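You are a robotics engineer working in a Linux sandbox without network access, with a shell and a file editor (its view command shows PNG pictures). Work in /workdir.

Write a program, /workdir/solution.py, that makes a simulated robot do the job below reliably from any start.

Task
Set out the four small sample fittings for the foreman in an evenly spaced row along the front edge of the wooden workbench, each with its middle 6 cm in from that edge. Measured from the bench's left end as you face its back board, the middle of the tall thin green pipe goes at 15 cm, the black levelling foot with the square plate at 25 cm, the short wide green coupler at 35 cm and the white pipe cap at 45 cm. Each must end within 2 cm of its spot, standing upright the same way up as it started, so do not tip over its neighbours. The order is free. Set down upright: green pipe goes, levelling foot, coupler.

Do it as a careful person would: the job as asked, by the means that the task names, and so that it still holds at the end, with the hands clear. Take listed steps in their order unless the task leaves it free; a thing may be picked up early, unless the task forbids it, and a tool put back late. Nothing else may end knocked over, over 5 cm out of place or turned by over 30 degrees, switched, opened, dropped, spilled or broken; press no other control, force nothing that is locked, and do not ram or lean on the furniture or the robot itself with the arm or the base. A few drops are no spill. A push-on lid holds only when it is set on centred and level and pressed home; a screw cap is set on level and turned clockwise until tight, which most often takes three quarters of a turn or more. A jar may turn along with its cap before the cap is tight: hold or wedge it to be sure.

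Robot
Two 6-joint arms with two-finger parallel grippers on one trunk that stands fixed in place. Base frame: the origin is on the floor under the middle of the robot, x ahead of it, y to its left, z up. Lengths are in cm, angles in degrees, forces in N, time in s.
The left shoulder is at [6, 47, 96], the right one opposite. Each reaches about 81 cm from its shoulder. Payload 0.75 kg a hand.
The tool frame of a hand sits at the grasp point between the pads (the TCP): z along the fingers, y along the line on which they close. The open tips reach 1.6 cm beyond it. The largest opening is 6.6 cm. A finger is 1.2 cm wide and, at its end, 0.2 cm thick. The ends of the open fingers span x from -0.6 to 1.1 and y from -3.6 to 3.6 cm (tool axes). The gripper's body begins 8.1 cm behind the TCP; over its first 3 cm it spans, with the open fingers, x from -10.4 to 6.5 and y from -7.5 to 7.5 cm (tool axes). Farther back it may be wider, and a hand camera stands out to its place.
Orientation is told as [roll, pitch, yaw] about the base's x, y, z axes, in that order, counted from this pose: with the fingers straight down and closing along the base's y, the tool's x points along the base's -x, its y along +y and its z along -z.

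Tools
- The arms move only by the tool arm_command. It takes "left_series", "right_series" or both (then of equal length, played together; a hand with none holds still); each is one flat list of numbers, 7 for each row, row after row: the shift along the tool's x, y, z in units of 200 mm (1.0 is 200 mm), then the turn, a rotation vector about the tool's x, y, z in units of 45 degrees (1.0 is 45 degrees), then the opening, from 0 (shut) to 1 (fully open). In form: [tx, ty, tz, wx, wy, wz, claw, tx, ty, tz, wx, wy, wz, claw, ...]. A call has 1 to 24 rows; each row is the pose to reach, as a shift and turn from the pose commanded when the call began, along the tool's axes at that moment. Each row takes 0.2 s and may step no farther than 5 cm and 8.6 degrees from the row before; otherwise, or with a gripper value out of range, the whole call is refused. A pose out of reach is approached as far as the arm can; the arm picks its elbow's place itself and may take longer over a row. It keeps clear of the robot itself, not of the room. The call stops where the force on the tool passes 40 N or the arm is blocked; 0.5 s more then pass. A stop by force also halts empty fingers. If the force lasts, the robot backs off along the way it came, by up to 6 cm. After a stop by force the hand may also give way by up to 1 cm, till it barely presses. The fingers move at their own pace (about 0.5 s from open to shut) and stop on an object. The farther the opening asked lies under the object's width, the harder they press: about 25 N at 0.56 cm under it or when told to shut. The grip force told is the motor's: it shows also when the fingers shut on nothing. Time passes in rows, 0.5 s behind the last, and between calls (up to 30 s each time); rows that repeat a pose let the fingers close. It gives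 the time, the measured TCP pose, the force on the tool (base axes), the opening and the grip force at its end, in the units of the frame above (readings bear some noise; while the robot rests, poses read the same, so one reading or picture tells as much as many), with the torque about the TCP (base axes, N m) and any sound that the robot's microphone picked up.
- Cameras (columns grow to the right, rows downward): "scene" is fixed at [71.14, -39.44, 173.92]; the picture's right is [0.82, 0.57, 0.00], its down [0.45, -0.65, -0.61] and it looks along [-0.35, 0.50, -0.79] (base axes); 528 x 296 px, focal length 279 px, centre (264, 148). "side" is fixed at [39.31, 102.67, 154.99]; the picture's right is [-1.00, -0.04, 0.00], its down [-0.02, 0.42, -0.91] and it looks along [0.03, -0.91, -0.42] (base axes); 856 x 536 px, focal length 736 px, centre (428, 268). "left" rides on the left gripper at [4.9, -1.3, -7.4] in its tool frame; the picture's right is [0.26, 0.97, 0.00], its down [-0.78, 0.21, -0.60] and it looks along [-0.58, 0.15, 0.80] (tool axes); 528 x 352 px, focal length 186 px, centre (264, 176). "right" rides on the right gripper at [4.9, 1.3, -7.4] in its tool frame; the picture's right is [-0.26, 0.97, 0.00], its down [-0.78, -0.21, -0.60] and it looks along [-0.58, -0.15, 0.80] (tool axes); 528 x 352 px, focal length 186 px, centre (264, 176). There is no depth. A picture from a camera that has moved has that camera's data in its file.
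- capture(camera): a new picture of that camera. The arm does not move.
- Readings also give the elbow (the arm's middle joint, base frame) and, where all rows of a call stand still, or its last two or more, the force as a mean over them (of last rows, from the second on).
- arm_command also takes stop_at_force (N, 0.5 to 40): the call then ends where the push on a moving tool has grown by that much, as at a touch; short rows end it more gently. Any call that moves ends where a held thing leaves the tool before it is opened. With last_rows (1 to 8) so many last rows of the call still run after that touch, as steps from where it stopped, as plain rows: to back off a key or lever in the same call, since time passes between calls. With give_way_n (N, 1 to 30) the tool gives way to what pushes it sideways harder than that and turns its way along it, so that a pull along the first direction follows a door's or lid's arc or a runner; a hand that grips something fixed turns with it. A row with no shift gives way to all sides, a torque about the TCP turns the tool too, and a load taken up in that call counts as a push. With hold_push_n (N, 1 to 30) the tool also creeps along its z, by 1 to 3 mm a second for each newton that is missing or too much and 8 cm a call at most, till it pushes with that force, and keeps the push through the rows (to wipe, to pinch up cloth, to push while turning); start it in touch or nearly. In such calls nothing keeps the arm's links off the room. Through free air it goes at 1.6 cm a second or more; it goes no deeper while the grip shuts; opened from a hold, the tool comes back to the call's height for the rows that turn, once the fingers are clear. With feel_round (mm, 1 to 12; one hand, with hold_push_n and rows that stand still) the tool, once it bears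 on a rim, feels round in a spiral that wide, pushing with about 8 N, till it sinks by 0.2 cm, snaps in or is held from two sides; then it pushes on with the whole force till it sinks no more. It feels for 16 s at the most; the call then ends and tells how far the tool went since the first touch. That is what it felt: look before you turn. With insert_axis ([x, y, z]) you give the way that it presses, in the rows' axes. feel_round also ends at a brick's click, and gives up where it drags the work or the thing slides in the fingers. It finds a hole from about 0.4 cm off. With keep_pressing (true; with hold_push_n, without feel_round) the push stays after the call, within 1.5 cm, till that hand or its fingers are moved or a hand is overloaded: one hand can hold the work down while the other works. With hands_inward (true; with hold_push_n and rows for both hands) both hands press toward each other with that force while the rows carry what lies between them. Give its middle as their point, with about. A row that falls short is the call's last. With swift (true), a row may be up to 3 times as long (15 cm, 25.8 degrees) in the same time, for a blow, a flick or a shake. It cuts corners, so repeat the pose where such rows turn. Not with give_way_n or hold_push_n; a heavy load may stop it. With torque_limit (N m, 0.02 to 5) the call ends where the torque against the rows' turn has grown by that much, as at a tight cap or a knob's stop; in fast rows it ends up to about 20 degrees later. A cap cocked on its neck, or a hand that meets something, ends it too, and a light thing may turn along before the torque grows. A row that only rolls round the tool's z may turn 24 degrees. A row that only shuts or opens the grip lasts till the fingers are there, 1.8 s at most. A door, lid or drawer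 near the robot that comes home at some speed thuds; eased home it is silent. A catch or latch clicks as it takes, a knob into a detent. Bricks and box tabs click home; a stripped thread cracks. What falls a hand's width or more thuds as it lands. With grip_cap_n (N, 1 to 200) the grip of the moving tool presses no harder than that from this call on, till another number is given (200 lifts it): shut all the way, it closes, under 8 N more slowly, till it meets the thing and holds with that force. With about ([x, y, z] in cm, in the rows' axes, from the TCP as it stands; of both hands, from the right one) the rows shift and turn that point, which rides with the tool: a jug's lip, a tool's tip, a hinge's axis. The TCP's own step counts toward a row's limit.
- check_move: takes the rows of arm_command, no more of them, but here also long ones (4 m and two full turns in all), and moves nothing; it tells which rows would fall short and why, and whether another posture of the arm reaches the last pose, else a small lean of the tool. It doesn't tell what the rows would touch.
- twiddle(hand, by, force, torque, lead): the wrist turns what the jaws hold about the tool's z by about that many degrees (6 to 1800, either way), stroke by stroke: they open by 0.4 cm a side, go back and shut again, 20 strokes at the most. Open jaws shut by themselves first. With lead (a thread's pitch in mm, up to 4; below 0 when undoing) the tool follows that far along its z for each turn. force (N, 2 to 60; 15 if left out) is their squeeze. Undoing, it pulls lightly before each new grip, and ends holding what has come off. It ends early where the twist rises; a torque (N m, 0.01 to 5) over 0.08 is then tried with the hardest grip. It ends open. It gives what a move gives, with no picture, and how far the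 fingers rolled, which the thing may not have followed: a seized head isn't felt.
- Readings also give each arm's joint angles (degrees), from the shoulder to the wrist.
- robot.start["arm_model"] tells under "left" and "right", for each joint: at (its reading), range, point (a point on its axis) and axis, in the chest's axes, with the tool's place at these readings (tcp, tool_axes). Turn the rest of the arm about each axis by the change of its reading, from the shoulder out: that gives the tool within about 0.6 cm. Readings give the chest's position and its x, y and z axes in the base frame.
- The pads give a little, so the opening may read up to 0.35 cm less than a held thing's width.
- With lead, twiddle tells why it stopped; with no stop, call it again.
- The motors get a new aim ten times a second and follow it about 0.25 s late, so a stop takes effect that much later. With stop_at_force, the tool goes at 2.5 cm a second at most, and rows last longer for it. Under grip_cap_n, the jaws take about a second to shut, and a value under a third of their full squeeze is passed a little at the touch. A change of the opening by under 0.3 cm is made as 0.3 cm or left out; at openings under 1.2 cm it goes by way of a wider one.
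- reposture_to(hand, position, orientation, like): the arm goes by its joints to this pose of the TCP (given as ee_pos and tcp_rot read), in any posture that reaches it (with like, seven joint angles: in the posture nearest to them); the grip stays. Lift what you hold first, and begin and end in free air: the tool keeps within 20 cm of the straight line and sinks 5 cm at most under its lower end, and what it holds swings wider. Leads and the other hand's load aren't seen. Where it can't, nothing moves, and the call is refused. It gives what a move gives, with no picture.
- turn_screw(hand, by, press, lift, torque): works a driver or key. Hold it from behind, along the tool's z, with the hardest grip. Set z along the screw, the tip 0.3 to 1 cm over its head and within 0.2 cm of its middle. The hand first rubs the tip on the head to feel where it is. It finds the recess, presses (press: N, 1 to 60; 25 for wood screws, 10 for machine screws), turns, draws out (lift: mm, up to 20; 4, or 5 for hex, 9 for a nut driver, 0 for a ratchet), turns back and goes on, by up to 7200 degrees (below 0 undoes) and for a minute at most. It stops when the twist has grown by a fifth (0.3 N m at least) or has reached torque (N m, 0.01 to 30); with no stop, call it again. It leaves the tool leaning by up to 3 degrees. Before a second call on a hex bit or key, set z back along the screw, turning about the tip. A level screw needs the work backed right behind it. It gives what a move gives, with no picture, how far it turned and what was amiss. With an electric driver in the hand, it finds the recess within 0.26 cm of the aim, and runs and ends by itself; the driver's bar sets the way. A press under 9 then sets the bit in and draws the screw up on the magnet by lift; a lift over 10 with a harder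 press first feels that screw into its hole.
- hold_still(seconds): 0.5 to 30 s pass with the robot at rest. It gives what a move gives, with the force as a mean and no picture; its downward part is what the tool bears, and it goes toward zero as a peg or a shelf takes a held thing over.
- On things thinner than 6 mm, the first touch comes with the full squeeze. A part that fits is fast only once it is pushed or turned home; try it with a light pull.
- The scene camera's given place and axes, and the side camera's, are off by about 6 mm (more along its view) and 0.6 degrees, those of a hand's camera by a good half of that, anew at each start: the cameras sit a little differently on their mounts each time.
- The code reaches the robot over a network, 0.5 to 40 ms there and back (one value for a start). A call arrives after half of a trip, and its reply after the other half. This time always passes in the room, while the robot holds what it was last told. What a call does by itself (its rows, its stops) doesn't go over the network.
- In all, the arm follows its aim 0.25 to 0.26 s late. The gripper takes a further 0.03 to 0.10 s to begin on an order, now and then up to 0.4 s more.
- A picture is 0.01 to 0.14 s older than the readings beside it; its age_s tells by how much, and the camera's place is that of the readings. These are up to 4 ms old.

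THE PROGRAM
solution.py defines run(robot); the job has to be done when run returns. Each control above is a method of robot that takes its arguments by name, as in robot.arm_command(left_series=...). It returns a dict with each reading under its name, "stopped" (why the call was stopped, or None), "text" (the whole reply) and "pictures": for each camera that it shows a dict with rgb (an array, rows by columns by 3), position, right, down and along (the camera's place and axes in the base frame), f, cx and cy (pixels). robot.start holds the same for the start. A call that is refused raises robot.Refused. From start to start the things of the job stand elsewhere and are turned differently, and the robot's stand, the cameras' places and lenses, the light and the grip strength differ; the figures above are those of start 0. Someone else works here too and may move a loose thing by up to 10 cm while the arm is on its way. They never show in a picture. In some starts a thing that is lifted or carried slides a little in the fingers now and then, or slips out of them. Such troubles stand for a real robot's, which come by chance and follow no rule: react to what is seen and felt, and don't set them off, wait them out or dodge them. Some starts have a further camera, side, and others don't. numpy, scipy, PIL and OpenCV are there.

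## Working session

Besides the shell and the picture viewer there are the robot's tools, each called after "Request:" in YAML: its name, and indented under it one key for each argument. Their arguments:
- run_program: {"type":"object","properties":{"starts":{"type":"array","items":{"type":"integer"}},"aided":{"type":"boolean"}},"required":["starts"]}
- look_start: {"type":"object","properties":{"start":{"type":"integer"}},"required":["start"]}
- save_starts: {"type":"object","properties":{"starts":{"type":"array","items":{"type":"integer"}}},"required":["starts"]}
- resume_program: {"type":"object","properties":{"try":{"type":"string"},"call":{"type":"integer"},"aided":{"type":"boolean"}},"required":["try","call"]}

Start 0 reads:
time_s: 0.0
left_ee_pos: [26.44, 64.4, 111.97]
left_tcp_rot: [-0.9, 1.1, 0.0]
left_wrist_force: [-1.3, -0.8, -1.4]
left_wrist_torque: [0.02, 0.03, 0.0]
left_grip_width: 6.6
left_gripper_force: 0.1
left_joint angles: [-40.4, -15.2, 0.0, 94.8, -0.1, 101.9, -40.4]
left_elbow: [4.38, 45.6, 126.5]
right_ee_pos: [27.26, -9.98, 112.65]
right_tcp_rot: [-0.6, 0.3, 0.0]
right_wrist_force: [0.3, -0.3, -1.5]
right_wrist_torque: [0.05, -0.02, 0.0]
right_grip_width: 6.6
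right_gripper_force: 0.1
right_joint angles: [60.1, 17.2, 0.0, 53.9, 0.0, 109.6, 60.1]
right_elbow: [13.2, -34.39, 122.91]
chest position: [0.01, -0.0, 96.01]
chest axes: [[1.0, 0.0, 0.0], [0.0, 1.0, 0.0], [0.0, 0.0, 1.0]]
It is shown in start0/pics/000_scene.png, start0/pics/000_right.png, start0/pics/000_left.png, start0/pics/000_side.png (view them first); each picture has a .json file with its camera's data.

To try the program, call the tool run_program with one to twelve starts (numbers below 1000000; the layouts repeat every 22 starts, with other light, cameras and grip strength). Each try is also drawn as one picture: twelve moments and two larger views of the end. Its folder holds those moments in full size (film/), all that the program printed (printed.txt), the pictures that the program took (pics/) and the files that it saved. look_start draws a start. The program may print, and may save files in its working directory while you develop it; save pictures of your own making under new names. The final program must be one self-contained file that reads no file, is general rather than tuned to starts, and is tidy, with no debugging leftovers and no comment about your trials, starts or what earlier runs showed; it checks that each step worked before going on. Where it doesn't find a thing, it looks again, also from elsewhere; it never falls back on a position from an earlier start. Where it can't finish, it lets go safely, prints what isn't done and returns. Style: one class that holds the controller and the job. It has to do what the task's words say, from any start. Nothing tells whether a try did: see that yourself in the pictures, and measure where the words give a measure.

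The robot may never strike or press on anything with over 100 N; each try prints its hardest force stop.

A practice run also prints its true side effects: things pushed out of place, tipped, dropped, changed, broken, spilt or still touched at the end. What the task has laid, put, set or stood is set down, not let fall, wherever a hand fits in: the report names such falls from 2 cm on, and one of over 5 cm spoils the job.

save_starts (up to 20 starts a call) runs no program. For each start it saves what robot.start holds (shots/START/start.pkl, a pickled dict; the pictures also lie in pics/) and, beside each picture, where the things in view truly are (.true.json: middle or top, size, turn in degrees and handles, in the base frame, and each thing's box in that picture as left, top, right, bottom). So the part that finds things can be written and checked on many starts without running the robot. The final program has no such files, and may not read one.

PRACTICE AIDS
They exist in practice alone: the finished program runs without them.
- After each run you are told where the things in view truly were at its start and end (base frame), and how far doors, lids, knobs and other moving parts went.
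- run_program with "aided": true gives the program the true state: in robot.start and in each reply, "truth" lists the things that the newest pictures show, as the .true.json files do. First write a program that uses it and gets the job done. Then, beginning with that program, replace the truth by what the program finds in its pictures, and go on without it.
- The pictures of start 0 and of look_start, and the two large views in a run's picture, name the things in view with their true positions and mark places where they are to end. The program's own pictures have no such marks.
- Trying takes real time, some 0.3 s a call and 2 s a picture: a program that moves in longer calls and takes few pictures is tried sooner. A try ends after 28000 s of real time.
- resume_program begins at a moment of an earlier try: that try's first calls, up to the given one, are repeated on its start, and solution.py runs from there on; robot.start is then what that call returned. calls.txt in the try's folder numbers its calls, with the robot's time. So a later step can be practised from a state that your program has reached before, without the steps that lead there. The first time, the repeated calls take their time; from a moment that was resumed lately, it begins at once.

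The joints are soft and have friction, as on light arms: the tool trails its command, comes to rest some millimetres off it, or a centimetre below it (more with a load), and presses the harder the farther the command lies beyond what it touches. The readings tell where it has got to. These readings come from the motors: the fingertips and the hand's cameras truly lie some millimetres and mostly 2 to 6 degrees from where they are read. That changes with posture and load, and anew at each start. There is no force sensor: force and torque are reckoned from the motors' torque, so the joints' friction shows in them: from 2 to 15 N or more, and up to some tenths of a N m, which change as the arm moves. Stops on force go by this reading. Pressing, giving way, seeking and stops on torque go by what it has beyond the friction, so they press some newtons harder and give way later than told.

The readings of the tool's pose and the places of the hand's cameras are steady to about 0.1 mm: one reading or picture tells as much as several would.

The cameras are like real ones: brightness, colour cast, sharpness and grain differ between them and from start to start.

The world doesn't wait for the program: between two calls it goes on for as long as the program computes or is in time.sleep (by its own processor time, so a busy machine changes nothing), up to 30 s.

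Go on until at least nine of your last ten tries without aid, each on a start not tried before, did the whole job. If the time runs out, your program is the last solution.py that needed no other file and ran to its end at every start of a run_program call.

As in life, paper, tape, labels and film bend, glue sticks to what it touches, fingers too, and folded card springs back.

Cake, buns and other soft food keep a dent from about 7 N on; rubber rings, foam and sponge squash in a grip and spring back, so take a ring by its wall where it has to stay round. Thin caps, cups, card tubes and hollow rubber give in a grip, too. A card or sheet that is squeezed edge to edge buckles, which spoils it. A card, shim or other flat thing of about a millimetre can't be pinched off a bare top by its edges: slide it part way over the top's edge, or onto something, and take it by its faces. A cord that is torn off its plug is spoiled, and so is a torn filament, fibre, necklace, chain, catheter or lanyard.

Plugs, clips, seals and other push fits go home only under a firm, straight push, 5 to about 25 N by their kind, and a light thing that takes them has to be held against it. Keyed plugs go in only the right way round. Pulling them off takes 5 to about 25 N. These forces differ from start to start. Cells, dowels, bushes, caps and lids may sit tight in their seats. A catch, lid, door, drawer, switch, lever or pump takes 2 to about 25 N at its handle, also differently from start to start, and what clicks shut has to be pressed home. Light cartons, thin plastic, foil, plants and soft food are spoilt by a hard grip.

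```bash
cd /workdir; ls -laR . | head -50; for f in start0/pics/*.json; do echo $f; cat $f; echo; done; nproc; python3 -c "import cv2, scipy, numpy; print(cv2.__version__, scipy.__version__, numpy.__version__)"
```

```text
.:
total 16
drwxr-xr-x  4 agent agent 4096 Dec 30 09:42 .
drwxr-xr-x 22 root  root  4096 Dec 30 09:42 ..
drwxr-xr-x  2 agent agent 4096 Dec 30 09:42 pics
drwxr-xr-x  3 agent agent 4096 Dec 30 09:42 start0

./pics:
total 8
drwxr-xr-x 2 agent agent 4096 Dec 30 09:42 .
drwxr-xr-x 4 agent agent 4096 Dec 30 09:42 ..

./start0:
total 12
drwxr-xr-x 3 agent agent 4096 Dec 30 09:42 .
drwxr-xr-x 4 agent agent 4096 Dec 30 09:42 ..
drwxr-xr-x 2 agent agent 4096 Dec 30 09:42 pics

./start0/pics:
total 1628
drwxr-xr-x 2 agent agent   4096 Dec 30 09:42 .
drwxr-xr-x 3 agent agent   4096 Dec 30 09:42 ..
-rw-r--r-- 1 agent agent    197 Jan  1  1970 000_left.json
-rw-r--r-- 1 agent agent 317086 Jan  1  1970 000_left.png
-rw-r--r-- 1 agent agent    196 Jan  1  1970 000_right.json
-rw-r--r-- 1 agent agent 250190 Jan  1  1970 000_right.png
-rw-r--r-- 1 agent agent    193 Jan  1  1970 000_scene.json
-rw-r--r-- 1 agent agent 311911 Jan  1  1970 000_scene.png
-rw-r--r-- 1 agent agent    195 Jan  1  1970 000_side.json
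-rw-r--r-- 1 agent agent 751278 Jan  1  1970 000_side.png
start0/pics/000_left.json
{"position": [21.62, 63.23, 119.48], "right": [-0.2573, 0.9663, -0.0097], "down": [0.7863, 0.2152, 0.5791], "along": [0.5617, 0.1414, -0.8152], "f": 185.5, "cx": 264.0, "cy": 176.0, "age_s": 0.035}
start0/pics/000_right.json
{"position": [22.46, -8.71, 120.01], "right": [0.255, 0.967, -0.0093], "down": [0.7783, -0.1995, 0.5954], "along": [0.5738, -0.1591, -0.8034], "f": 185.5, "cx": 264.0, "cy": 176.0, "age_s": 0.041}
start0/pics/000_scene.json
{"position": [71.14, -39.44, 173.92], "right": [0.8215, 0.5702, 0.0], "down": [0.4505, -0.649, -0.6131], "along": [-0.3496, 0.5036, -0.79], "f": 279.4, "cx": 264.0, "cy": 148.0, "age_s": 0.025}
start0/pics/000_side.json
{"position": [39.31, 102.67, 154.99], "right": [-0.9993, -0.0364, 0.0], "down": [-0.0153, 0.42, -0.9074], "along": [0.033, -0.9068, -0.4203], "f": 736.3, "cx": 428.0, "cy": 268.0, "age_s": 0.038}
2
4.12.0 1.16.1 2.3.5
```

View /workdir/start0/pics/000_scene.png

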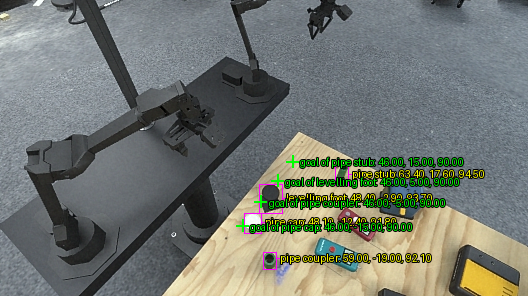

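View /workdir/start0/pics/000_right.png

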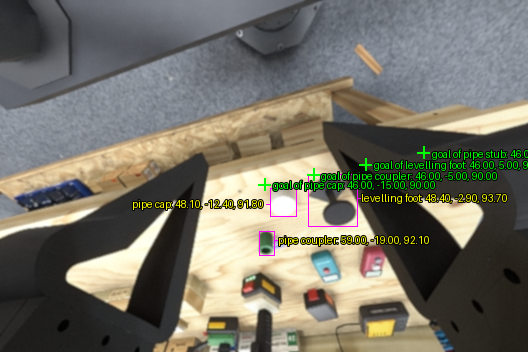

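View /workdir/start0/pics/000_left.png

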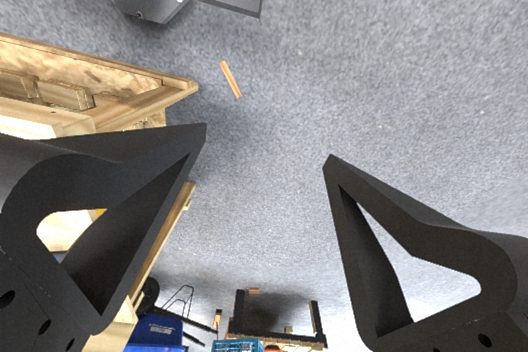

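View /workdir/start0/pics/000_side.png

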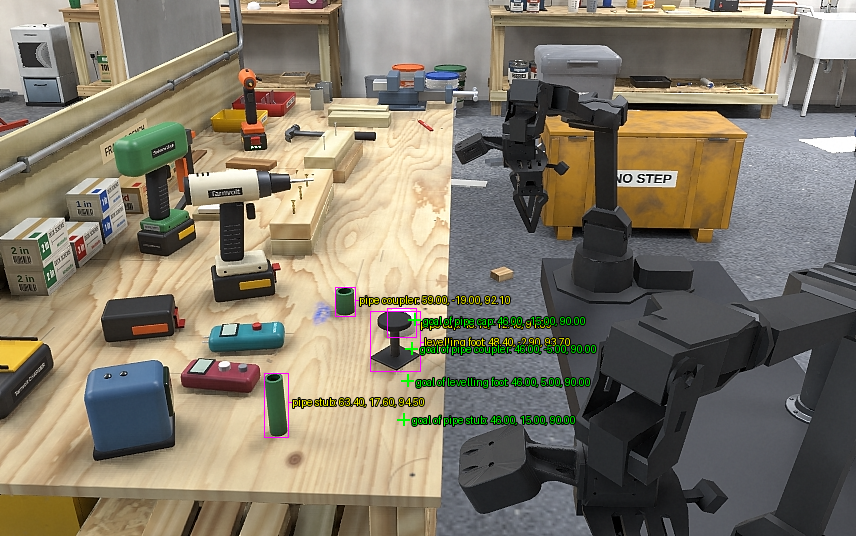

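Request:
save_starts:
  starts: [0,1,2,3,4,5,6,7,8,9,10,11,12,13,14,15,16,17,18,19]

```text
shots/0: start.pkl, pics/000_scene.true.json, pics/000_right.true.json, pics/000_left.true.json, pics/000_side.true.json
shots/1: start.pkl, pics/000_scene.true.json, pics/000_right.true.json, pics/000_left.true.json, pics/000_side.true.json
shots/2: start.pkl, pics/000_scene.true.json, pics/000_right.true.json, pics/000_left.true.json, pics/000_side.true.json
shots/3: start.pkl, pics/000_scene.true.json, pics/000_right.true.json, pics/000_left.true.json, pics/000_side.true.json
shots/4: start.pkl, pics/000_scene.true.json, pics/000_right.true.json, pics/000_left.true.json, pics/000_side.true.json
shots/5: start.pkl, pics/000_scene.true.json, pics/000_right.true.json, pics/000_left.true.json, pics/000_side.true.json
shots/6: start.pkl, pics/000_scene.true.json, pics/000_right.true.json, pics/000_left.true.json, pics/000_side.true.json
shots/7: start.pkl, pics/000_scene.true.json, pics/000_right.true.json, pics/000_left.true.json, pics/000_side.true.json
shots/8: start.pkl, pics/000_scene.true.json, pics/000_right.true.json, pics/000_left.true.json, pics/000_side.true.json
shots/9: start.pkl, pics/000_scene.true.json, pics/000_right.true.json, pics/000_left.true.json, pics/000_side.true.json
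shots/10: start.pkl, pics/000_scene.true.json, pics/000_right.true.json, pics/000_left.true.json, pics/000_side.true.json
shots/11: start.pkl, pics/000_scene.true.json, pics/000_right.true.json, pics/000_left.true.json, pics/000_side.true.json
shots/12: start.pkl, pics/000_scene.true.json, pics/000_right.true.json, pics/000_left.true.json, pics/000_side.true.json
shots/13: start.pkl, pics/000_scene.true.json, pics/000_right.true.json, pics/000_left.true.json, pics/000_side.true.json
shots/14: start.pkl, pics/000_scene.true.json, pics/000_right.true.json, pics/000_left.true.json, pics/000_side.true.json
shots/15: start.pkl, pics/000_scene.true.json, pics/000_right.true.json, pics/000_left.true.json, pics/000_side.true.json
shots/16: start.pkl, pics/000_scene.true.json, pics/000_right.true.json, pics/000_left.true.json, pics/000_side.true.json
shots/17: start.pkl, pics/000_scene.true.json, pics/000_right.true.json, pics/000_left.true.json, pics/000_side.true.json
shots/18: start.pkl, pics/000_scene.true.json, pics/000_right.true.json, pics/000_left.true.json, pics/000_side.true.json
shots/19: start.pkl, pics/000_scene.true.json, pics/000_right.true.json, pics/000_left.true.json, pics/000_side.true.json
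```

Request:
save_starts:
  starts: [20,21,22,23,24,25,26,27,28,29,30,31,32,33,34,35,36,37,38,39]

```text
shots/20: start.pkl, pics/000_scene.true.json, pics/000_right.true.json, pics/000_left.true.json, pics/000_side.true.json
shots/21: start.pkl, pics/000_scene.true.json, pics/000_right.true.json, pics/000_left.true.json, pics/000_side.true.json
shots/22: start.pkl, pics/000_scene.true.json, pics/000_right.true.json, pics/000_left.true.json, pics/000_side.true.json
shots/23: start.pkl, pics/000_scene.true.json, pics/000_right.true.json, pics/000_left.true.json, pics/000_side.true.json
shots/24: start.pkl, pics/000_scene.true.json, pics/000_right.true.json, pics/000_left.true.json, pics/000_side.true.json
shots/25: start.pkl, pics/000_scene.true.json, pics/000_right.true.json, pics/000_left.true.json, pics/000_side.true.json
shots/26: start.pkl, pics/000_scene.true.json, pics/000_right.true.json, pics/000_left.true.json, pics/000_side.true.json
shots/27: start.pkl, pics/000_scene.true.json, pics/000_right.true.json, pics/000_left.true.json, pics/000_side.true.json
shots/28: start.pkl, pics/000_scene.true.json, pics/000_right.true.json, pics/000_left.true.json, pics/000_side.true.json
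shots/29: start.pkl, pics/000_scene.true.json, pics/000_right.true.json, pics/000_left.true.json, pics/000_side.true.json
shots/30: start.pkl, pics/000_scene.true.json, pics/000_right.true.json, pics/000_left.true.json, pics/000_side.true.json
shots/31: start.pkl, pics/000_scene.true.json, pics/000_right.true.json, pics/000_left.true.json, pics/000_side.true.json
shots/32: start.pkl, pics/000_scene.true.json, pics/000_right.true.json, pics/000_left.true.json, pics/000_side.true.json
shots/33: start.pkl, pics/000_scene.true.json, pics/000_right.true.json, pics/000_left.true.json, pics/000_side.true.json
shots/34: start.pkl, pics/000_scene.true.json, pics/000_right.true.json, pics/000_left.true.json, pics/000_side.true.json
shots/35: start.pkl, pics/000_scene.true.json, pics/000_right.true.json, pics/000_left.true.json, pics/000_side.true.json
shots/36: start.pkl, pics/000_scene.true.json, pics/000_right.true.json, pics/000_left.true.json, pics/000_side.true.json
shots/37: start.pkl, pics/000_scene.true.json, pics/000_right.true.json, pics/000_left.true.json, pics/000_side.true.json
shots/38: start.pkl, pics/000_scene.true.json, pics/000_right.true.json, pics/000_left.true.json, pics/000_side.true.json
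shots/39: start.pkl, pics/000_scene.true.json, pics/000_right.true.json, pics/000_left.true.json, pics/000_side.true.json
```

```bash
cd /workdir; ls shots/0 shots/0/pics; cat shots/0/pics/000_scene.true.json; echo; cat shots/0/pics/000_side.true.json; python3 -c "
import pickle
d=pickle.load(open('shots/0/start.pkl','rb'))
for k,v in d.items():
    if k=='pictures':
        for c,p in v.items(): print(c,{a:(b if a!='rgb' else b.shape) for a,b in p.items()})
    else: print(k,':',v)
"
```

```text
shots/0:
pics
start.pkl

shots/0/pics:
000_left.json
000_left.png
000_left.true.json
000_right.json
000_right.png
000_right.true.json
000_scene.json
000_scene.png
000_scene.true.json
000_side.json
000_side.png
000_side.true.json
{"time_s": 0.0, "things": [{"name": "pipe stub", "centre": [63.4, 17.6, 94.5], "size": [2.4, 2.4, 9.0], "yaw": -90.0, "tilt": 0, "foot_top_z": [90.0, 99.0], "box": [335, 164, 348, 185]}, {"name": "levelling foot", "centre": [48.4, -2.9, 93.7], "size": [6.0, 6.0, 7.5], "yaw": -127.0, "tilt": 0, "foot_top_z": [90.0, 97.5], "box": [259, 184, 282, 213]}, {"name": "pipe coupler", "centre": [59.0, -19.0, 92.1], "size": [3.5, 3.5, 4.2], "yaw": 10.0, "tilt": 0, "foot_top_z": [90.0, 94.2], "box": [263, 252, 276, 269]}, {"name": "pipe cap", "centre": [48.1, -12.4, 91.8], "size": [5.2, 5.2, 3.6], "yaw": 58.0, "tilt": 0, "foot_top_z": [90.0, 93.6], "box": [244, 213, 261, 233]}]}
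{"time_s": 0.0, "things": [{"name": "pipe stub", "centre": [63.4, 17.6, 94.5], "size": [2.4, 2.4, 9.0], "yaw": -90.0, "tilt": 0, "foot_top_z": [90.0, 99.0], "box": [264, 373, 288, 437]}, {"name": "levelling foot", "centre": [48.4, -2.9, 93.7], "size": [6.0, 6.0, 7.5], "yaw": -127.0, "tilt": 0, "foot_top_z": [90.0, 97.5], "box": [370, 311, 420, 371]}, {"name": "pipe coupler", "centre": [59.0, -19.0, 92.1], "size": [3.5, 3.5, 4.2], "yaw": 10.0, "tilt": 0, "foot_top_z": [90.0, 94.2], "box": [335, 287, 355, 316]}, {"name": "pipe cap", "centre": [48.1, -12.4, 91.8], "size": [5.2, 5.2, 3.6], "yaw": 58.0, "tilt": 0, "foot_top_z": [90.0, 93.6], "box": [387, 308, 416, 337]}]}stopped : None
text : time_s: 0.0
left_ee_pos: [26.44, 64.4, 111.97]
left_tcp_rot: [-0.9, 1.1, 0.0]
left_wrist_force: [-1.3, -0.8, -1.4]
left_wrist_torque: [0.02, 0.03, 0.0]
left_grip_width: 6.6
left_gripper_force: 0.1
left_joint angles: [-40.4, -15.2, 0.0, 94.8, -0.1, 101.9, -40.4]
left_elbow: [4.38, 45.6, 126.5]
right_ee_pos: [27.26, -9.98, 112.65]
right_tcp_rot: [-0.6, 0.3, 0.0]
right_wrist_force: [0.3, -0.3, -1.5]
right_wrist_torque: [0.05, -0.02, 0.0]
right_grip_width: 6.6
right_gripper_force: 0.1
right_joint angles: [60.1, 17.2, 0.0, 53.9, 0.0, 109.6, 60.1]
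right_elbow: [13.2, -34.39, 122.91]
chest position: [0.01, -0.0, 96.01]
chest axes: [[1.0, 0.0, 0.0], [0.0, 1.0, 0.0], [0.0, 0.0, 1.0]]
time_s : 0.0
left_ee_pos : [26.44, 64.4, 111.97]
left_tcp_rot : [-0.9, 1.1, 0.0]
left_wrist_force : [-1.3, -0.8, -1.4]
left_wrist_torque : [0.02, 0.03, 0.0]
left_grip_width : 6.6
left_gripper_force : 0.1
left_joint angles : [-40.4, -15.2, 0.0, 94.8, -0.1, 101.9, -40.4]
left_elbow : [4.38, 45.6, 126.5]
right_ee_pos : [27.26, -9.98, 112.65]
right_tcp_rot : [-0.6, 0.3, 0.0]
right_wrist_force : [0.3, -0.3, -1.5]
right_wrist_torque : [0.05, -0.02, 0.0]
right_grip_width : 6.6
right_gripper_force : 0.1
right_joint angles : [60.1, 17.2, 0.0, 53.9, 0.0, 109.6, 60.1]
right_elbow : [13.2, -34.39, 122.91]
chest position : [0.01, -0.0, 96.01]
chest axes : [[1.0, 0.0, 0.0], [0.0, 1.0, 0.0], [0.0, 0.0, 1.0]]
scene {'position': array([ 71.14, -39.44, 173.92]), 'right': array([0.8215, 0.5702, 0.    ]), 'down': array([ 0.4505, -0.649 , -0.6131]), 'along': array([-0.3496,  0.5036, -0.79  ]), 'f': 279.4, 'cx': 264.0, 'cy': 148.0, 'age_s': 0.025, 'rgb': (296, 528, 3)}
right {'position': array([ 22.46,  -8.71, 120.01]), 'right': array([ 0.255 ,  0.967 , -0.0093]), 'down': array([ 0.7783, -0.1995,  0.5954]), 'along': array([ 0.5738, -0.1591, -0.8034]), 'f': 185.5, 'cx': 264.0, 'cy': 176.0, 'age_s': 0.041, 'rgb': (352, 528, 3)}
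left {'position': array([ 21.62,  63.23, 119.48]), 'right': array([-0.2573,  0.9663, -0.0097]), 'down': array([0.7863, 0.2152, 0.5791]), 'along': array([ 0.5617,  0.1414, -0.8152]), 'f': 185.5, 'cx': 264.0, 'cy': 176.0, 'age_s': 0.035, 'rgb': (352, 528, 3)}
side {'position': array([ 39.31, 102.67, 154.99]), 'right': array([-0.9993, -0.0364,  0.    ]), 'down': array([-0.0153,  0.42  , -0.9074]), 'along': array([ 0.033 , -0.9068, -0.4203]), 'f': 736.3, 'cx': 428.0, 'cy': 268.0, 'age_s': 0.038, 'rgb': (536, 856, 3)}
arm_model : {'left': {'at': [-40.42, -15.22, 0.0, 94.78, -0.05, 101.95, -40.42], 'range': [[-175.0, 175.0], [-104.0, 70.0], [0.0, 0.0], [2.0, 178.0], [-175.0, 175.0], [-105.0, 126.0], [-175.0, 175.0]], 'point': [[6.0, 47.0, -4.81], [6.0, 47.0, 0.0], [6.0, 47.0, 0.0], [4.38, 45.62, 30.51], [19.35, 58.37, 34.14], [26.84, 64.75, 35.95], [26.63, 64.58, 25.48]], 'axis': [[0.0, 0.0, -1.0], [-0.6483, 0.7614, 0.0], [0.0, 0.0, 0.0], [-0.6483, 0.7614, 0.0], [-0.7488, -0.6376, -0.1812], [-0.6485, 0.7612, 0.0009], [0.0207, 0.0164, 0.9997]], 'slides': [False, False, False, False, False, False, False], 'tcp': [26.44, 64.42, 15.98], 'tool_axes': [[-0.9998, -0.0008, 0.0199], [-0.0011, 0.9999, -0.0164], [-0.0199, -0.0164, -0.9997]]}, 'right': {'at': [60.14, 17.16, 0.0, 53.94, 0.02, 109.55, 60.07], 'range': [[-175.0, 175.0], [-104.0, 70.0], [0.0, 0.0], [2.0, 178.0], [-175.0, 175.0], [-105.0, 126.0], [-175.0, 175.0]], 'point': [[6.0, -47.0, -4.8], [6.0, -47.0, 0.0], [6.0, -47.0, 0.0], [13.24, -34.39, 26.91], [22.66, -17.98, 33.38], [27.37, -9.77, 36.62], [27.31, -9.88, 26.15]], 'axis': [[0.0, 0.0, 1.0], [-0.8673, 0.4979, 0.0], [0.0, 0.0, 0.0], [-0.8673, 0.4979, 0.0], [0.471, 0.8205, 0.3238], [-0.8673, 0.4978, 0.0002], [-0.0059, -0.0099, -0.9999]], 'slides': [False, False, False, False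, False, False, False], 'tcp': [27.26, -9.97, 16.65], 'tool_axes': [[-1.0, -0.0005, 0.0051], [-0.0005, 1.0, -0.0098], [-0.0051, -0.0099, -0.9999]]}}
```

```bash
cd /workdir; cat > survey.py <<'E'
import pickle, json, glob, numpy as np
for s in range(40):
    d=pickle.load(open(f'shots/{s}/start.pkl','rb'))
    T={}
    vis={}
    for f in glob.glob(f'shots/{s}/pics/*.true.json'):
        for t in json.load(open(f))['things']:
            T[t['name']]=t; vis.setdefault(t['name'],[]).append(f.split('_')[-1][:2])
    print(s, list(d['pictures']), 'L',d['left_ee_pos'],'R',d['right_ee_pos'], 'chest',d['chest position'], 'scene',d['pictures']['scene']['position'], d['pictures']['scene']['f'])
    print('    ', ' | '.join(f"{n.split()[-1]} {t['centre']} {t['size'][0]}x{t['size'][2]} y{t['yaw']:.0f}" for n,t in sorted(T.items())))
E
python3 survey.py
```

```text
0 ['scene', 'right', 'left', 'side'] L [26.44, 64.4, 111.97] R [27.26, -9.98, 112.65] chest [0.01, -0.0, 96.01] scene [ 71.14 -39.44 173.92] 279.4
     foot [48.4, -2.9, 93.7] 6.0x7.5 y-127 | cap [48.1, -12.4, 91.8] 5.2x3.6 y58 | coupler [59.0, -19.0, 92.1] 3.5x4.2 y10 | stub [63.4, 17.6, 94.5] 2.4x9.0 y-90
1 ['scene', 'right', 'left', 'side'] L [28.95, 2.84, 109.15] R [27.81, -31.31, 115.09] chest [-0.0, -0.01, 95.99] scene [ 95.66  21.43 156.83] 406.6Traceback (most recent call last):
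  File "/workdir/survey.py", line 10, in <module>
    print('    ', ' | '.join(f"{n.split()[-1]} {t['centre']} {t['size'][0]}x{t['size'][2]} y{t['yaw']:.0f}" for n,t in sorted(T.items())))
                  ~~~~~~~~~~^^^^^^^^^^^^^^^^^^^^^^^^^^^^^^^^^^^^^^^^^^^^^^^^^^^^^^^^^^^^^^^^^^^^^^^^^^^^^^^^^^^^^^^^^^^^^^^^^^^^^^^^^^^^^
  File "/workdir/survey.py", line 10, in <genexpr>
    print('    ', ' | '.join(f"{n.split()[-1]} {t['centre']} {t['size'][0]}x{t['size'][2]} y{t['yaw']:.0f}" for n,t in sorted(T.items())))
                                                              ~^^^^^^^^
KeyError: 'size'
```

```bash
cd /workdir; cat shots/1/pics/*.true.json | head -c 3000; cat > survey.py <<'E'
import pickle, json, glob, numpy as np
def truth(s):
    T={}
    for f in glob.glob(f'shots/{s}/pics/*.true.json'):
        for t in json.load(open(f))['things']:
            if 'size' in t or t['name'] not in T: T[t['name']]=t
    return T
if __name__=='__main__':
  for s in range(40):
    d=pickle.load(open(f'shots/{s}/start.pkl','rb'))
    T=truth(s)
    print(s, 'side' in d['pictures'], 'L',d['left_ee_pos'],'R',d['right_ee_pos'], 'scene',d['pictures']['scene']['position'], d['pictures']['scene']['f'], d['arm_model']['left']['point'][1])
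    print('    ', ' | '.join(f"{n.split()[-1]} {t.get('centre')} {t.get('size',[0,0,0])[0]}x{t.get('size',[0,0,0])[2]}" for n,t in sorted(T.items())))
E
echo; python3 survey.py
```

```text
{"time_s": 0.0, "things": [{"name": "pipe stub", "centre": [44.3, 3.9, 94.5], "size": [2.4, 2.4, 9.0], "yaw": -151.0, "tilt": 0, "foot_top_z": [90.0, 99.0], "box": [238, 173, 258, 222]}, {"name": "levelling foot", "centre": [45.6, -17.4, 93.7], "size": [6.0, 6.0, 7.5], "yaw": 132.0, "tilt": 0, "foot_top_z": [90.0, 97.5]}, {"name": "pipe coupler", "centre": [61.2, -40.2, 92.1], "size": [3.5, 3.5, 4.2], "yaw": -54.0, "tilt": 0, "foot_top_z": [90.0, 94.2]}, {"name": "pipe cap", "centre": [56.5, -23.9, 91.8], "size": [5.2, 5.2, 3.6], "yaw": -19.0, "tilt": 0, "foot_top_z": [90.0, 93.6], "box": [74, 194, 112, 208]}, {"name": "drill driver chuck", "centre": [66.9, -49.0, 111.7], "moves": "turns", "axis": [-0.94, -0.34, 0.0], "pivot": [67.5, -48.7, 111.7], "now": -0.0, "shut_open": [0.0, 360.0]}, {"name": "laser distance meter clear button", "centre": [66.2, -13.6, 93.3], "handles": [[66.2, -13.6, 93.7]], "moves": "slides", "axis": [0.0, 0.0, -1.0], "now": -0.0, "shut_open": [0.0, 0.4]}]}{"time_s": 0.0, "things": [{"name": "pipe stub", "centre": [44.3, 3.9, 94.5], "size": [2.4, 2.4, 9.0], "yaw": -151.0, "tilt": 0, "foot_top_z": [90.0, 99.0], "box": [463, 127, 510, 147]}, {"name": "levelling foot", "centre": [45.6, -17.4, 93.7], "size": [6.0, 6.0, 7.5], "yaw": 132.0, "tilt": 0, "foot_top_z": [90.0, 97.5]}, {"name": "pipe coupler", "centre": [61.2, -40.2, 92.1], "size": [3.5, 3.5, 4.2], "yaw": -54.0, "tilt": 0, "foot_top_z": [90.0, 94.2], "box": [256, 225, 270, 247]}, {"name": "pipe cap", "centre": [56.5, -23.9, 91.8], "size": [5.2, 5.2, 3.6], "yaw": -19.0, "tilt": 0, "foot_top_z": [90.0, 93.6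], "box": [313, 198, 338, 223]}, {"name": "drill driver chuck", "centre": [66.9, -49.0, 111.7], "moves": "turns", "axis": [-0.94, -0.34, 0.0], "pivot": [67.5, -48.7, 111.7], "now": -0.0, "shut_open": [0.0, 360.0], "box": [201, 333, 239, 352]}, {"name": "laser distance meter clear button", "centre": [66.2, -13.6, 93.3], "handles": [[66.2, -13.6, 93.7]], "moves": "slides", "axis": [0.0, 0.0, -1.0], "now": -0.0, "shut_open": [0.0, 0.4]}]}{"time_s": 0.0, "things": [{"name": "pipe stub", "centre": [44.3, 3.9, 94.5], "size": [2.4, 2.4, 9.0], "yaw": -151.0, "tilt": 0, "foot_top_z": [90.0, 99.0], "box": [318, 219, 335, 260]}, {"name": "levelling foot", "centre": [45.6, -17.4, 93.7], "size": [6.0, 6.0, 7.5], "yaw": 132.0, "tilt": 0, "foot_top_z": [90.0, 97.5], "box": [221, 184, 250, 228]}, {"name": "pipe coupler", "centre": [61.2, -40.2, 92.1], "size": [3.5, 3.5, 4.2], "yaw": -54.0, "tilt": 0, "foot_top_z": [90.0, 94.2], "box": [97, 200, 119, 225]}, {"name": "pipe cap", "centre": [56.5, -23.9, 91.8], "size": [5.2, 5.2, 3.6], "yaw": -19.0, "tilt": 0, "foot_top_z": [90.0, 93.6], "box": [166, 218, 193, 246]}, {"name": "drill driver chuck", "centre": [66.9, -49.0, 111.7], "moves": "turns", "axis": [-0.94, -0.34, 0.0], "pivot": [67.5, -48.7, 111.7], "now": -0.0, "shut_open": [0.0, 360.0], "box": [18, 120, 52, 149]}, {"name": "laser distance meter clear button", "centre": [66.2, -13
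0 True L [26.44, 64.4, 111.97] R [27.26, -9.98, 112.65] scene [ 71.14 -39.44 173.92] 279.4 [6.0, 47.0, 0.0]
     foot [48.4, -2.9, 93.7] 6.0x7.5 | cap [48.1, -12.4, 91.8] 5.2x3.6 | coupler [59.0, -19.0, 92.1] 3.5x4.2 | stub [63.4, 17.6, 94.5] 2.4x9.0
1 True L [28.95, 2.84, 109.15] R [27.81, -31.31, 115.09] scene [ 95.66  21.43 156.83] 406.6 [6.0, 47.0, 0.0]
     chuck [66.9, -49.0, 111.7] 0x0 | button [66.2, -13.6, 93.3] 0x0 | foot [45.6, -17.4, 93.7] 6.0x7.5 | cap [56.5, -23.9, 91.8] 5.2x3.6 | coupler [61.2, -40.2, 92.1] 3.5x4.2 | stub [44.3, 3.9, 94.5] 2.4x9.0
2 True L [28.94, 2.75, 109.14] R [30.69, -28.51, 112.29] scene [ 90.36  10.3  160.11] 406.6 [6.0, 47.0, 0.0]
     chuck [66.9, -44.0, 111.7] 0x0 | trigger [72.4, -42.0, 106.6] 0x0 | button [66.2, -8.6, 93.3] 0x0 | foot [44.0, -15.3, 93.7] 6.0x7.5 | meter [69.6, -20.9, 91.5] 5.6x3.0 | button [67.2, -21.3, 93.5] 0x0 | cap [55.6, -29.5, 91.8] 5.2x3.6 | coupler [52.6, -40.0, 92.1] 3.5x4.2 | stub [43.1, 3.0, 94.5] 2.4x9.0
3 True L [39.89, 60.58, 107.78] R [31.61, -32.6, 109.54] scene [ 14.68  73.5  177.89] 288.0 [6.0, 47.0, 0.0]
     driver [75.8, -40.7, 104.9] 6.6x19.4 | latch [69.1, -43.1, 93.8] 0x0 | chuck [66.9, -44.0, 111.7] 0x0 | switch [74.4, -41.9, 108.5] 0x0 | trigger [72.4, -42.0, 106.6] 0x0 | button [66.2, -8.6, 93.3] 0x0 | foot [53.8, -13.4, 93.7] 6.0x7.5 | meter [69.6, -20.9, 91.5] 5.6x3.0 | button [67.2, -21.3, 93.5] 0x0 | cap [53.7, -25.1, 91.8] 5.2x3.6 | coupler [47.8, -37.9, 92.1] 3.5x4.2 | stub [40.0, -1.9, 94.5] 2.4x9.0
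4 True L [30.02, 47.02, 115.78] R [26.93, -32.06, 119.6] scene [102.11  10.24 161.  ] 406.6 [6.0, 47.0, 0.0]
     chuck [61.9, -49.0, 111.7] 0x0 | foot [48.7, -12.3, 93.7] 6.0x7.5 | button [62.2, -26.3, 93.5] 0x0 | cap [48.3, -28.6, 91.8] 5.2x3.6 | coupler [40.2, -33.4, 92.1] 3.5x4.2 | stub [34.3, -0.9, 94.5] 2.4x9.0
5 True L [39.35, 61.87, 107.89] R [35.55, -36.55, 109.48] scene [ 96.52  47.8  177.69] 406.6 [6.0, 47.0, 0.0]
     pack [75.0, -41.0, 92.6] 7.4x5.2 | driver [75.8, -40.7, 104.9] 6.6x19.4 | latch [69.1, -43.1, 93.8] 0x0 | chuck [66.9, -44.0, 111.7] 0x0 | switch [74.4, -41.9, 108.5] 0x0 | trigger [72.4, -42.0, 106.6] 0x0 | button [66.2, -8.6, 93.3] 0x0 | foot [45.7, -8.2, 93.7] 6.0x7.5 | meter [69.6, -20.9, 91.5] 5.6x3.0 | button [67.2, -21.3, 93.5] 0x0 | cap [52.0, -28.4, 91.8] 5.2x3.6 | coupler [50.5, -37.0, 92.1] 3.5x4.2 | stub [59.0, 7.5, 94.5] 2.4x9.0
6 True L [37.63, 65.25, 107.96] R [29.61, -19.47, 109.42] scene [ 60.87 -45.55 175.62] 343.2 [6.0, 47.0, 0.0]
     foot [53.7, -6.3, 93.7] 6.0x7.5 | cap [55.1, -25.1, 91.8] 5.2x3.6 | coupler [44.3, -29.2, 92.1] 3.5x4.2 | stub [56.0, 10.4, 94.5] 2.4x9.0
7 True L [37.4, 65.57, 107.93] R [29.19, -19.99, 111.75] scene [138.16  59.81 180.57] 406.6 [6.0, 47.0, 0.0]
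     chuck [66.9, -39.0, 111.7] 0x0 | button [66.2, -3.6, 93.3] 0x0 | foot [52.5, -3.8, 93.7] 6.0x7.5 | meter [69.6, -15.9, 91.5] 5.6x3.0 | button [67.2, -16.3, 93.5] 0x0 | cap [57.0, -14.8, 91.8] 5.2x3.6 | coupler [46.8, -31.8, 92.1] 3.5x4.2 | stub [50.2, 9.3, 94.5] 2.4x9.0
8 True L [30.04, 47.02, 115.62] R [30.23, -28.97, 116.12] scene [138.05  63.09 170.16] 406.6 [6.0, 47.0, 0.0]
     chuck [66.9, -44.0, 111.7] 0x0 | foot [44.9, -17.1, 93.7] 6.0x7.5 | button [67.2, -21.3, 93.5] 0x0 | cap [54.6, -31.0, 91.8] 5.2x3.6 | coupler [63.5, -32.9, 92.1] 3.5x4.2 | stub [45.7, 5.8, 94.5] 2.4x9.0
9 True L [39.63, 47.03, 108.86] R [36.15, -28.84, 109.41] scene [ 96.44 -13.04 167.05] 406.6 [6.0, 47.0, 0.0]
     pack [70.0, -41.0, 92.6] 7.4x5.2 | driver [70.8, -40.7, 104.9] 6.6x19.4 | latch [64.1, -43.1, 93.8] 0x0 | chuck [61.9, -44.0, 111.7] 0x0 | switch [69.4, -41.9, 108.5] 0x0 | trigger [67.4, -42.0, 106.6] 0x0 | meter [65.0, -9.0, 91.4] 5.0x2.8 | button [61.2, -8.6, 93.3] 0x0 | button [64.2, -8.9, 93.3] 0x0 | foot [52.3, -6.6, 93.7] 6.0x7.5 | meter [64.6, -20.9, 91.5] 5.6x3.0 | button [62.2, -21.3, 93.5] 0x0 | cap [44.7, -23.3, 91.8] 5.2x3.6 | coupler [39.1, -34.1, 92.1] 3.5x4.2 | stub [43.8, -0.2, 94.5] 2.4x9.0
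10 True L [38.26, 64.18, 107.85] R [36.78, -33.68, 109.43] scene [ 96.41  24.04 180.46] 397.2 [6.0, 47.0, 0.0]Traceback (most recent call last):
  File "/workdir/survey.py", line 13, in <module>
    print('    ', ' | '.join(f"{n.split()[-1]} {t.get('centre')} {t.get('size',[0,0,0])[0]}x{t.get('size',[0,0,0])[2]}" for n,t in sorted(T.items())))
                  ~~~~~~~~~~^^^^^^^^^^^^^^^^^^^^^^^^^^^^^^^^^^^^^^^^^^^^^^^^^^^^^^^^^^^^^^^^^^^^^^^^^^^^^^^^^^^^^^^^^^^^^^^^^^^^^^^^^^^^^^^^^^^^^^^^^
  File "/workdir/survey.py", line 13, in <genexpr>
    print('    ', ' | '.join(f"{n.split()[-1]} {t.get('centre')} {t.get('size',[0,0,0])[0]}x{t.get('size',[0,0,0])[2]}" for n,t in sorted(T.items())))
                                                                                             ~~~~~~~~~~~~~~~~~~~~~^^^
IndexError: list index out of range
```

```bash
cd /workdir; cat > survey.py <<'E'
import pickle, json, glob, numpy as np
NAMES=['pipe stub','levelling foot','pipe coupler','pipe cap']
def truth(s):
    T={}
    for f in glob.glob(f'shots/{s}/pics/*.true.json'):
        for t in json.load(open(f))['things']:
            if 'size' in t or t['name'] not in T: T[t['name']]=t
    return T
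if __name__=='__main__':
  for s in range(40):
    d=pickle.load(open(f'shots/{s}/start.pkl','rb'))
    T=truth(s)
    print(s, 'S' if 'side' in d['pictures'] else '-', 'L',np.round(d['left_ee_pos']),'R',np.round(d['right_ee_pos']), 'sc',np.round(d['pictures']['scene']['position']), round(d['pictures']['scene']['f']), ' | '.join(f"{n.split()[-1]} {T[n]['centre'][:2]}" for n in NAMES if n in T), {tuple(T[n]['size']+T[n]['foot_top_z']) for n in NAMES if n in T}-{(2.4,2.4,9.0,90,99),(6,6,7.5,90,97.5),(3.5,3.5,4.2,90,94.2),(5.2,5.2,3.6,90,93.6)})
E
python3 survey.py
cat > mont.py <<'E'
import sys, pickle, numpy as np, cv2
cam=sys.argv[1]; ids=list(map(int,sys.argv[3:]))
ims=[]
for s in ids:
    d=pickle.load(open(f'shots/{s}/start.pkl','rb'))
    if cam not in d['pictures']: continue
    im=d['pictures'][cam]['rgb'][:,:,::-1].copy()
    im=cv2.resize(im,(528,int(im.shape[0]*528/im.shape[1])),interpolation=cv2.INTER_AREA)
    cv2.putText(im,str(s),(5,20),0,0.7,(0,255,255),2); ims.append(im)
while len(ims)%3: ims.append(ims[0]*0)
cv2.imwrite(sys.argv[2],np.vstack([np.hstack(ims[i:i+3]) for i in range(0,len(ims),3)]))
E
mkdir -p v; python3 mont.py scene v/m1.png 0 1 2 3 4 5 6 7 8 9 10 11; python3 mont.py scene v/m2.png 12 13 14 15 16 17 18 19 20 21 22 23
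```

```text
0 S L [ 26.  64. 112.] R [ 27. -10. 113.] sc [ 71. -39. 174.] 279 stub [63.4, 17.6] | foot [48.4, -2.9] | coupler [59.0, -19.0] | cap [48.1, -12.4] set()
1 S L [ 29.   3. 109.] R [ 28. -31. 115.] sc [ 96.  21. 157.] 407 stub [44.3, 3.9] | foot [45.6, -17.4] | coupler [61.2, -40.2] | cap [56.5, -23.9] set()
2 S L [ 29.   3. 109.] R [ 31. -29. 112.] sc [ 90.  10. 160.] 407 stub [43.1, 3.0] | foot [44.0, -15.3] | coupler [52.6, -40.0] | cap [55.6, -29.5] set()
3 S L [ 40.  61. 108.] R [ 32. -33. 110.] sc [ 15.  74. 178.] 288 stub [40.0, -1.9] | foot [53.8, -13.4] | coupler [47.8, -37.9] | cap [53.7, -25.1] set()
4 S L [ 30.  47. 116.] R [ 27. -32. 120.] sc [102.  10. 161.] 407 stub [34.3, -0.9] | foot [48.7, -12.3] | coupler [40.2, -33.4] | cap [48.3, -28.6] set()
5 S L [ 39.  62. 108.] R [ 36. -37. 109.] sc [ 97.  48. 178.] 407 stub [59.0, 7.5] | foot [45.7, -8.2] | coupler [50.5, -37.0] | cap [52.0, -28.4] set()
6 S L [ 38.  65. 108.] R [ 30. -19. 109.] sc [ 61. -46. 176.] 343 stub [56.0, 10.4] | foot [53.7, -6.3] | coupler [44.3, -29.2] | cap [55.1, -25.1] set()
7 S L [ 37.  66. 108.] R [ 29. -20. 112.] sc [138.  60. 181.] 407 stub [50.2, 9.3] | foot [52.5, -3.8] | coupler [46.8, -31.8] | cap [57.0, -14.8] set()
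8 S L [ 30.  47. 116.] R [ 30. -29. 116.] sc [138.  63. 170.] 407 stub [45.7, 5.8] | foot [44.9, -17.1] | coupler [63.5, -32.9] | cap [54.6, -31.0] set()
9 S L [ 40.  47. 109.] R [ 36. -29. 109.] sc [ 96. -13. 167.] 407 stub [43.8, -0.2] | foot [52.3, -6.6] | coupler [39.1, -34.1] | cap [44.7, -23.3] set()
10 S L [ 38.  64. 108.] R [ 37. -34. 109.] sc [ 96.  24. 180.] 397 stub [60.5, 5.6] | foot [52.8, 1.4] | coupler [49.0, -27.4] | cap [55.7, -20.3] set()
11 S L [ 40.  47. 109.] R [ 41. -38. 109.] sc [ 97.  11. 171.] 407 stub [46.5, -2.4] | foot [53.6, -7.3] | coupler [51.4, -31.4] | cap [53.3, -16.8] set()
12 S L [ 36.  68. 108.] R [ 30. -18. 109.] sc [ 83.  63. 178.] 407 stub [60.2, 16.8] | foot [55.4, -9.1] | coupler [46.9, -23.3] | cap [45.0, -15.7] set()
13 S L [ 39.  63. 108.] R [ 34. -24. 109.] sc [ 90.  83. 155.] 407 stub [56.4, 10.5] | foot [58.1, -8.2] | coupler [54.1, -38.0] | cap [48.2, -23.4] set()
14 S L [ 34.  71. 108.] R [ 30. -18. 109.] sc [ 90.  82. 166.] 407 stub [61.7, 14.3] | foot [48.8, 0.4] | coupler [51.9, -26.1] | cap [55.1, -7.9] set()
15 S L [ 35.  69. 108.] R [ 27. -11. 112.] sc [ 86. -37. 170.] 316 stub [50.7, 8.4] | foot [50.1, -3.1] | coupler [52.4, -26.3] | cap [56.6, -13.7] set()
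16 S L [ 39.  63. 108.] R [ 38. -37. 109.] sc [107.  31. 179.] 403 stub [56.7, 8.7] | foot [57.4, -8.1] | coupler [60.1, -34.3] | cap [55.0, -23.5] set()
17 S L [ 40.  47. 112.] R [ 35. -33. 113.] sc [ 81.  57. 168.] 407 stub [39.5, 5.8] | foot [39.0, -17.1] | coupler [35.9, -33.0] | cap [53.1, -28.2] set()
18 S L [ 39.  62. 108.] R [ 30. -29. 114.] sc [109.  42. 168.] 407 stub [60.1, 11.3] | foot [49.8, -11.4] | coupler [44.6, -38.6] | cap [52.2, -23.6] set()
19 S L [ 40.  47. 109.] R [ 36. -46. 109.] sc [104.  14. 166.] 407 stub [37.3, -15.3] | foot [44.0, -22.5] | coupler [44.7, -43.8] | cap [41.1, -32.1] set()
20 S L [ 40.  47. 109.] R [ 39. -39. 109.] sc [ 13.  60. 177.] 323 stub [37.6, 8.8] | foot [47.5, -12.8] | coupler [46.7, -38.6] | cap [50.2, -23.3] set()
21 S L [ 40.  60. 108.] R [ 32. -33. 114.] sc [ 14.  74. 180.] 291 stub [57.5, 7.9] | foot [47.4, -14.4] | coupler [59.1, -38.7] | cap [48.9, -25.8] set()
22 S L [ 26.  64. 112.] R [ 27. -10. 113.] sc [ 37. -32. 185.] 293 stub [63.4, 17.6] | foot [48.4, -2.9] | coupler [59.0, -19.0] | cap [48.1, -12.4] set()
23 S L [ 30.  47. 115.] R [ 31. -28. 115.] sc [ 98.  57. 161.] 407 stub [44.3, 3.9] | foot [45.6, -17.4] | coupler [61.2, -40.2] | cap [56.5, -23.9] set()
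24 S L [ 40.  47. 109.] R [ 33. -34. 109.] sc [102.  28. 170.] 407 stub [43.1, 3.0] | foot [44.0, -15.3] | coupler [52.6, -40.0] | cap [55.6, -29.5] set()
25 S L [ 29.   2. 109.] R [ 28. -22. 116.] sc [ 96.  17. 145.] 407 stub [40.0, -1.9] | foot [53.8, -13.4] | coupler [47.8, -37.9] | cap [53.7, -25.1] set()
26 S L [ 30.  47. 115.] R [ 35. -36. 115.] sc [ 93.  31. 166.] 407 stub [34.3, -0.9] | foot [48.7, -12.3] | coupler [40.2, -33.4] | cap [48.3, -28.6] set()
27 S L [ 40.  47. 109.] R [ 43. -42. 109.] sc [ 89.  40. 172.] 407 stub [59.0, 7.5] | foot [45.7, -8.2] | coupler [50.5, -37.0] | cap [52.0, -28.4] set()
28 S L [ 38.  65. 108.] R [ 30. -19. 109.] sc [ 81.  74. 171.] 407 stub [56.0, 10.4] | foot [53.7, -6.3] | coupler [44.3, -29.2] | cap [55.1, -25.1] set()
29 S L [ 37.  66. 108.] R [ 29. -20. 115.] sc [130.  67. 186.] 407 stub [50.2, 9.3] | foot [52.5, -3.8] | coupler [46.8, -31.8] | cap [57.0, -14.8] set()
30 S L [ 29.   3. 109.] R [ 27. -23. 114.] sc [131.  -6. 181.] 407 stub [45.7, 5.8] | foot [44.9, -17.1] | coupler [63.5, -32.9] | cap [54.6, -31.0] set()
31 S L [ 40.  61. 108.] R [ 35. -33. 109.] sc [ 99.  14. 176.] 407 stub [43.8, -0.2] | foot [52.3, -6.6] | coupler [39.1, -34.1] | cap [44.7, -23.3] set()
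32 S L [ 40.  47. 109.] R [ 30. -19. 109.] sc [ 79.  67. 155.] 407 stub [60.5, 5.6] | foot [52.8, 1.4] | coupler [49.0, -27.4] | cap [55.7, -20.3] set()
33 S L [ 39.  62. 108.] R [ 33. -26. 110.] sc [113.  27. 166.] 406 stub [46.5, -2.4] | foot [53.6, -7.3] | coupler [51.4, -31.4] | cap [53.3, -16.8] set()
34 S L [ 28.  62. 112.] R [ 31. -18. 112.] sc [102.  49. 165.] 407 stub [60.2, 16.8] | foot [55.4, -9.1] | coupler [46.9, -23.3] | cap [45.0, -15.7] set()
35 S L [ 40.  47. 109.] R [ 36. -29. 109.] sc [ -4.  84. 196.] 407 stub [56.4, 10.5] | foot [58.1, -8.2] | coupler [54.1, -38.0] | cap [48.2, -23.4] set()
36 S L [ 34.  71. 110.] R [ 27. -12. 109.] sc [ 85.  83. 167.] 407 stub [61.7, 14.3] | foot [48.8, 0.4] | coupler [51.9, -26.1] | cap [55.1, -7.9] set()
37 S L [ 27.  63. 113.] R [ 26. -12. 109.] sc [ -1.  80. 163.] 348 stub [50.7, 8.4] | foot [50.1, -3.1] | coupler [52.4, -26.3] | cap [56.6, -13.7] set()
38 S L [ 39.  63. 106.] R [ 33. -25. 109.] sc [ 79.  90. 157.] 407 stub [56.7, 8.7] | foot [57.4, -8.1] | coupler [60.1, -34.3] | cap [55.0, -23.5] set()
39 S L [ 30.  47. 116.] R [ 28. -31. 115.] sc [ 91.   8. 180.] 407 stub [39.5, 5.8] | foot [39.0, -17.1] | coupler [35.9, -33.0] | cap [53.1, -28.2] set()
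```

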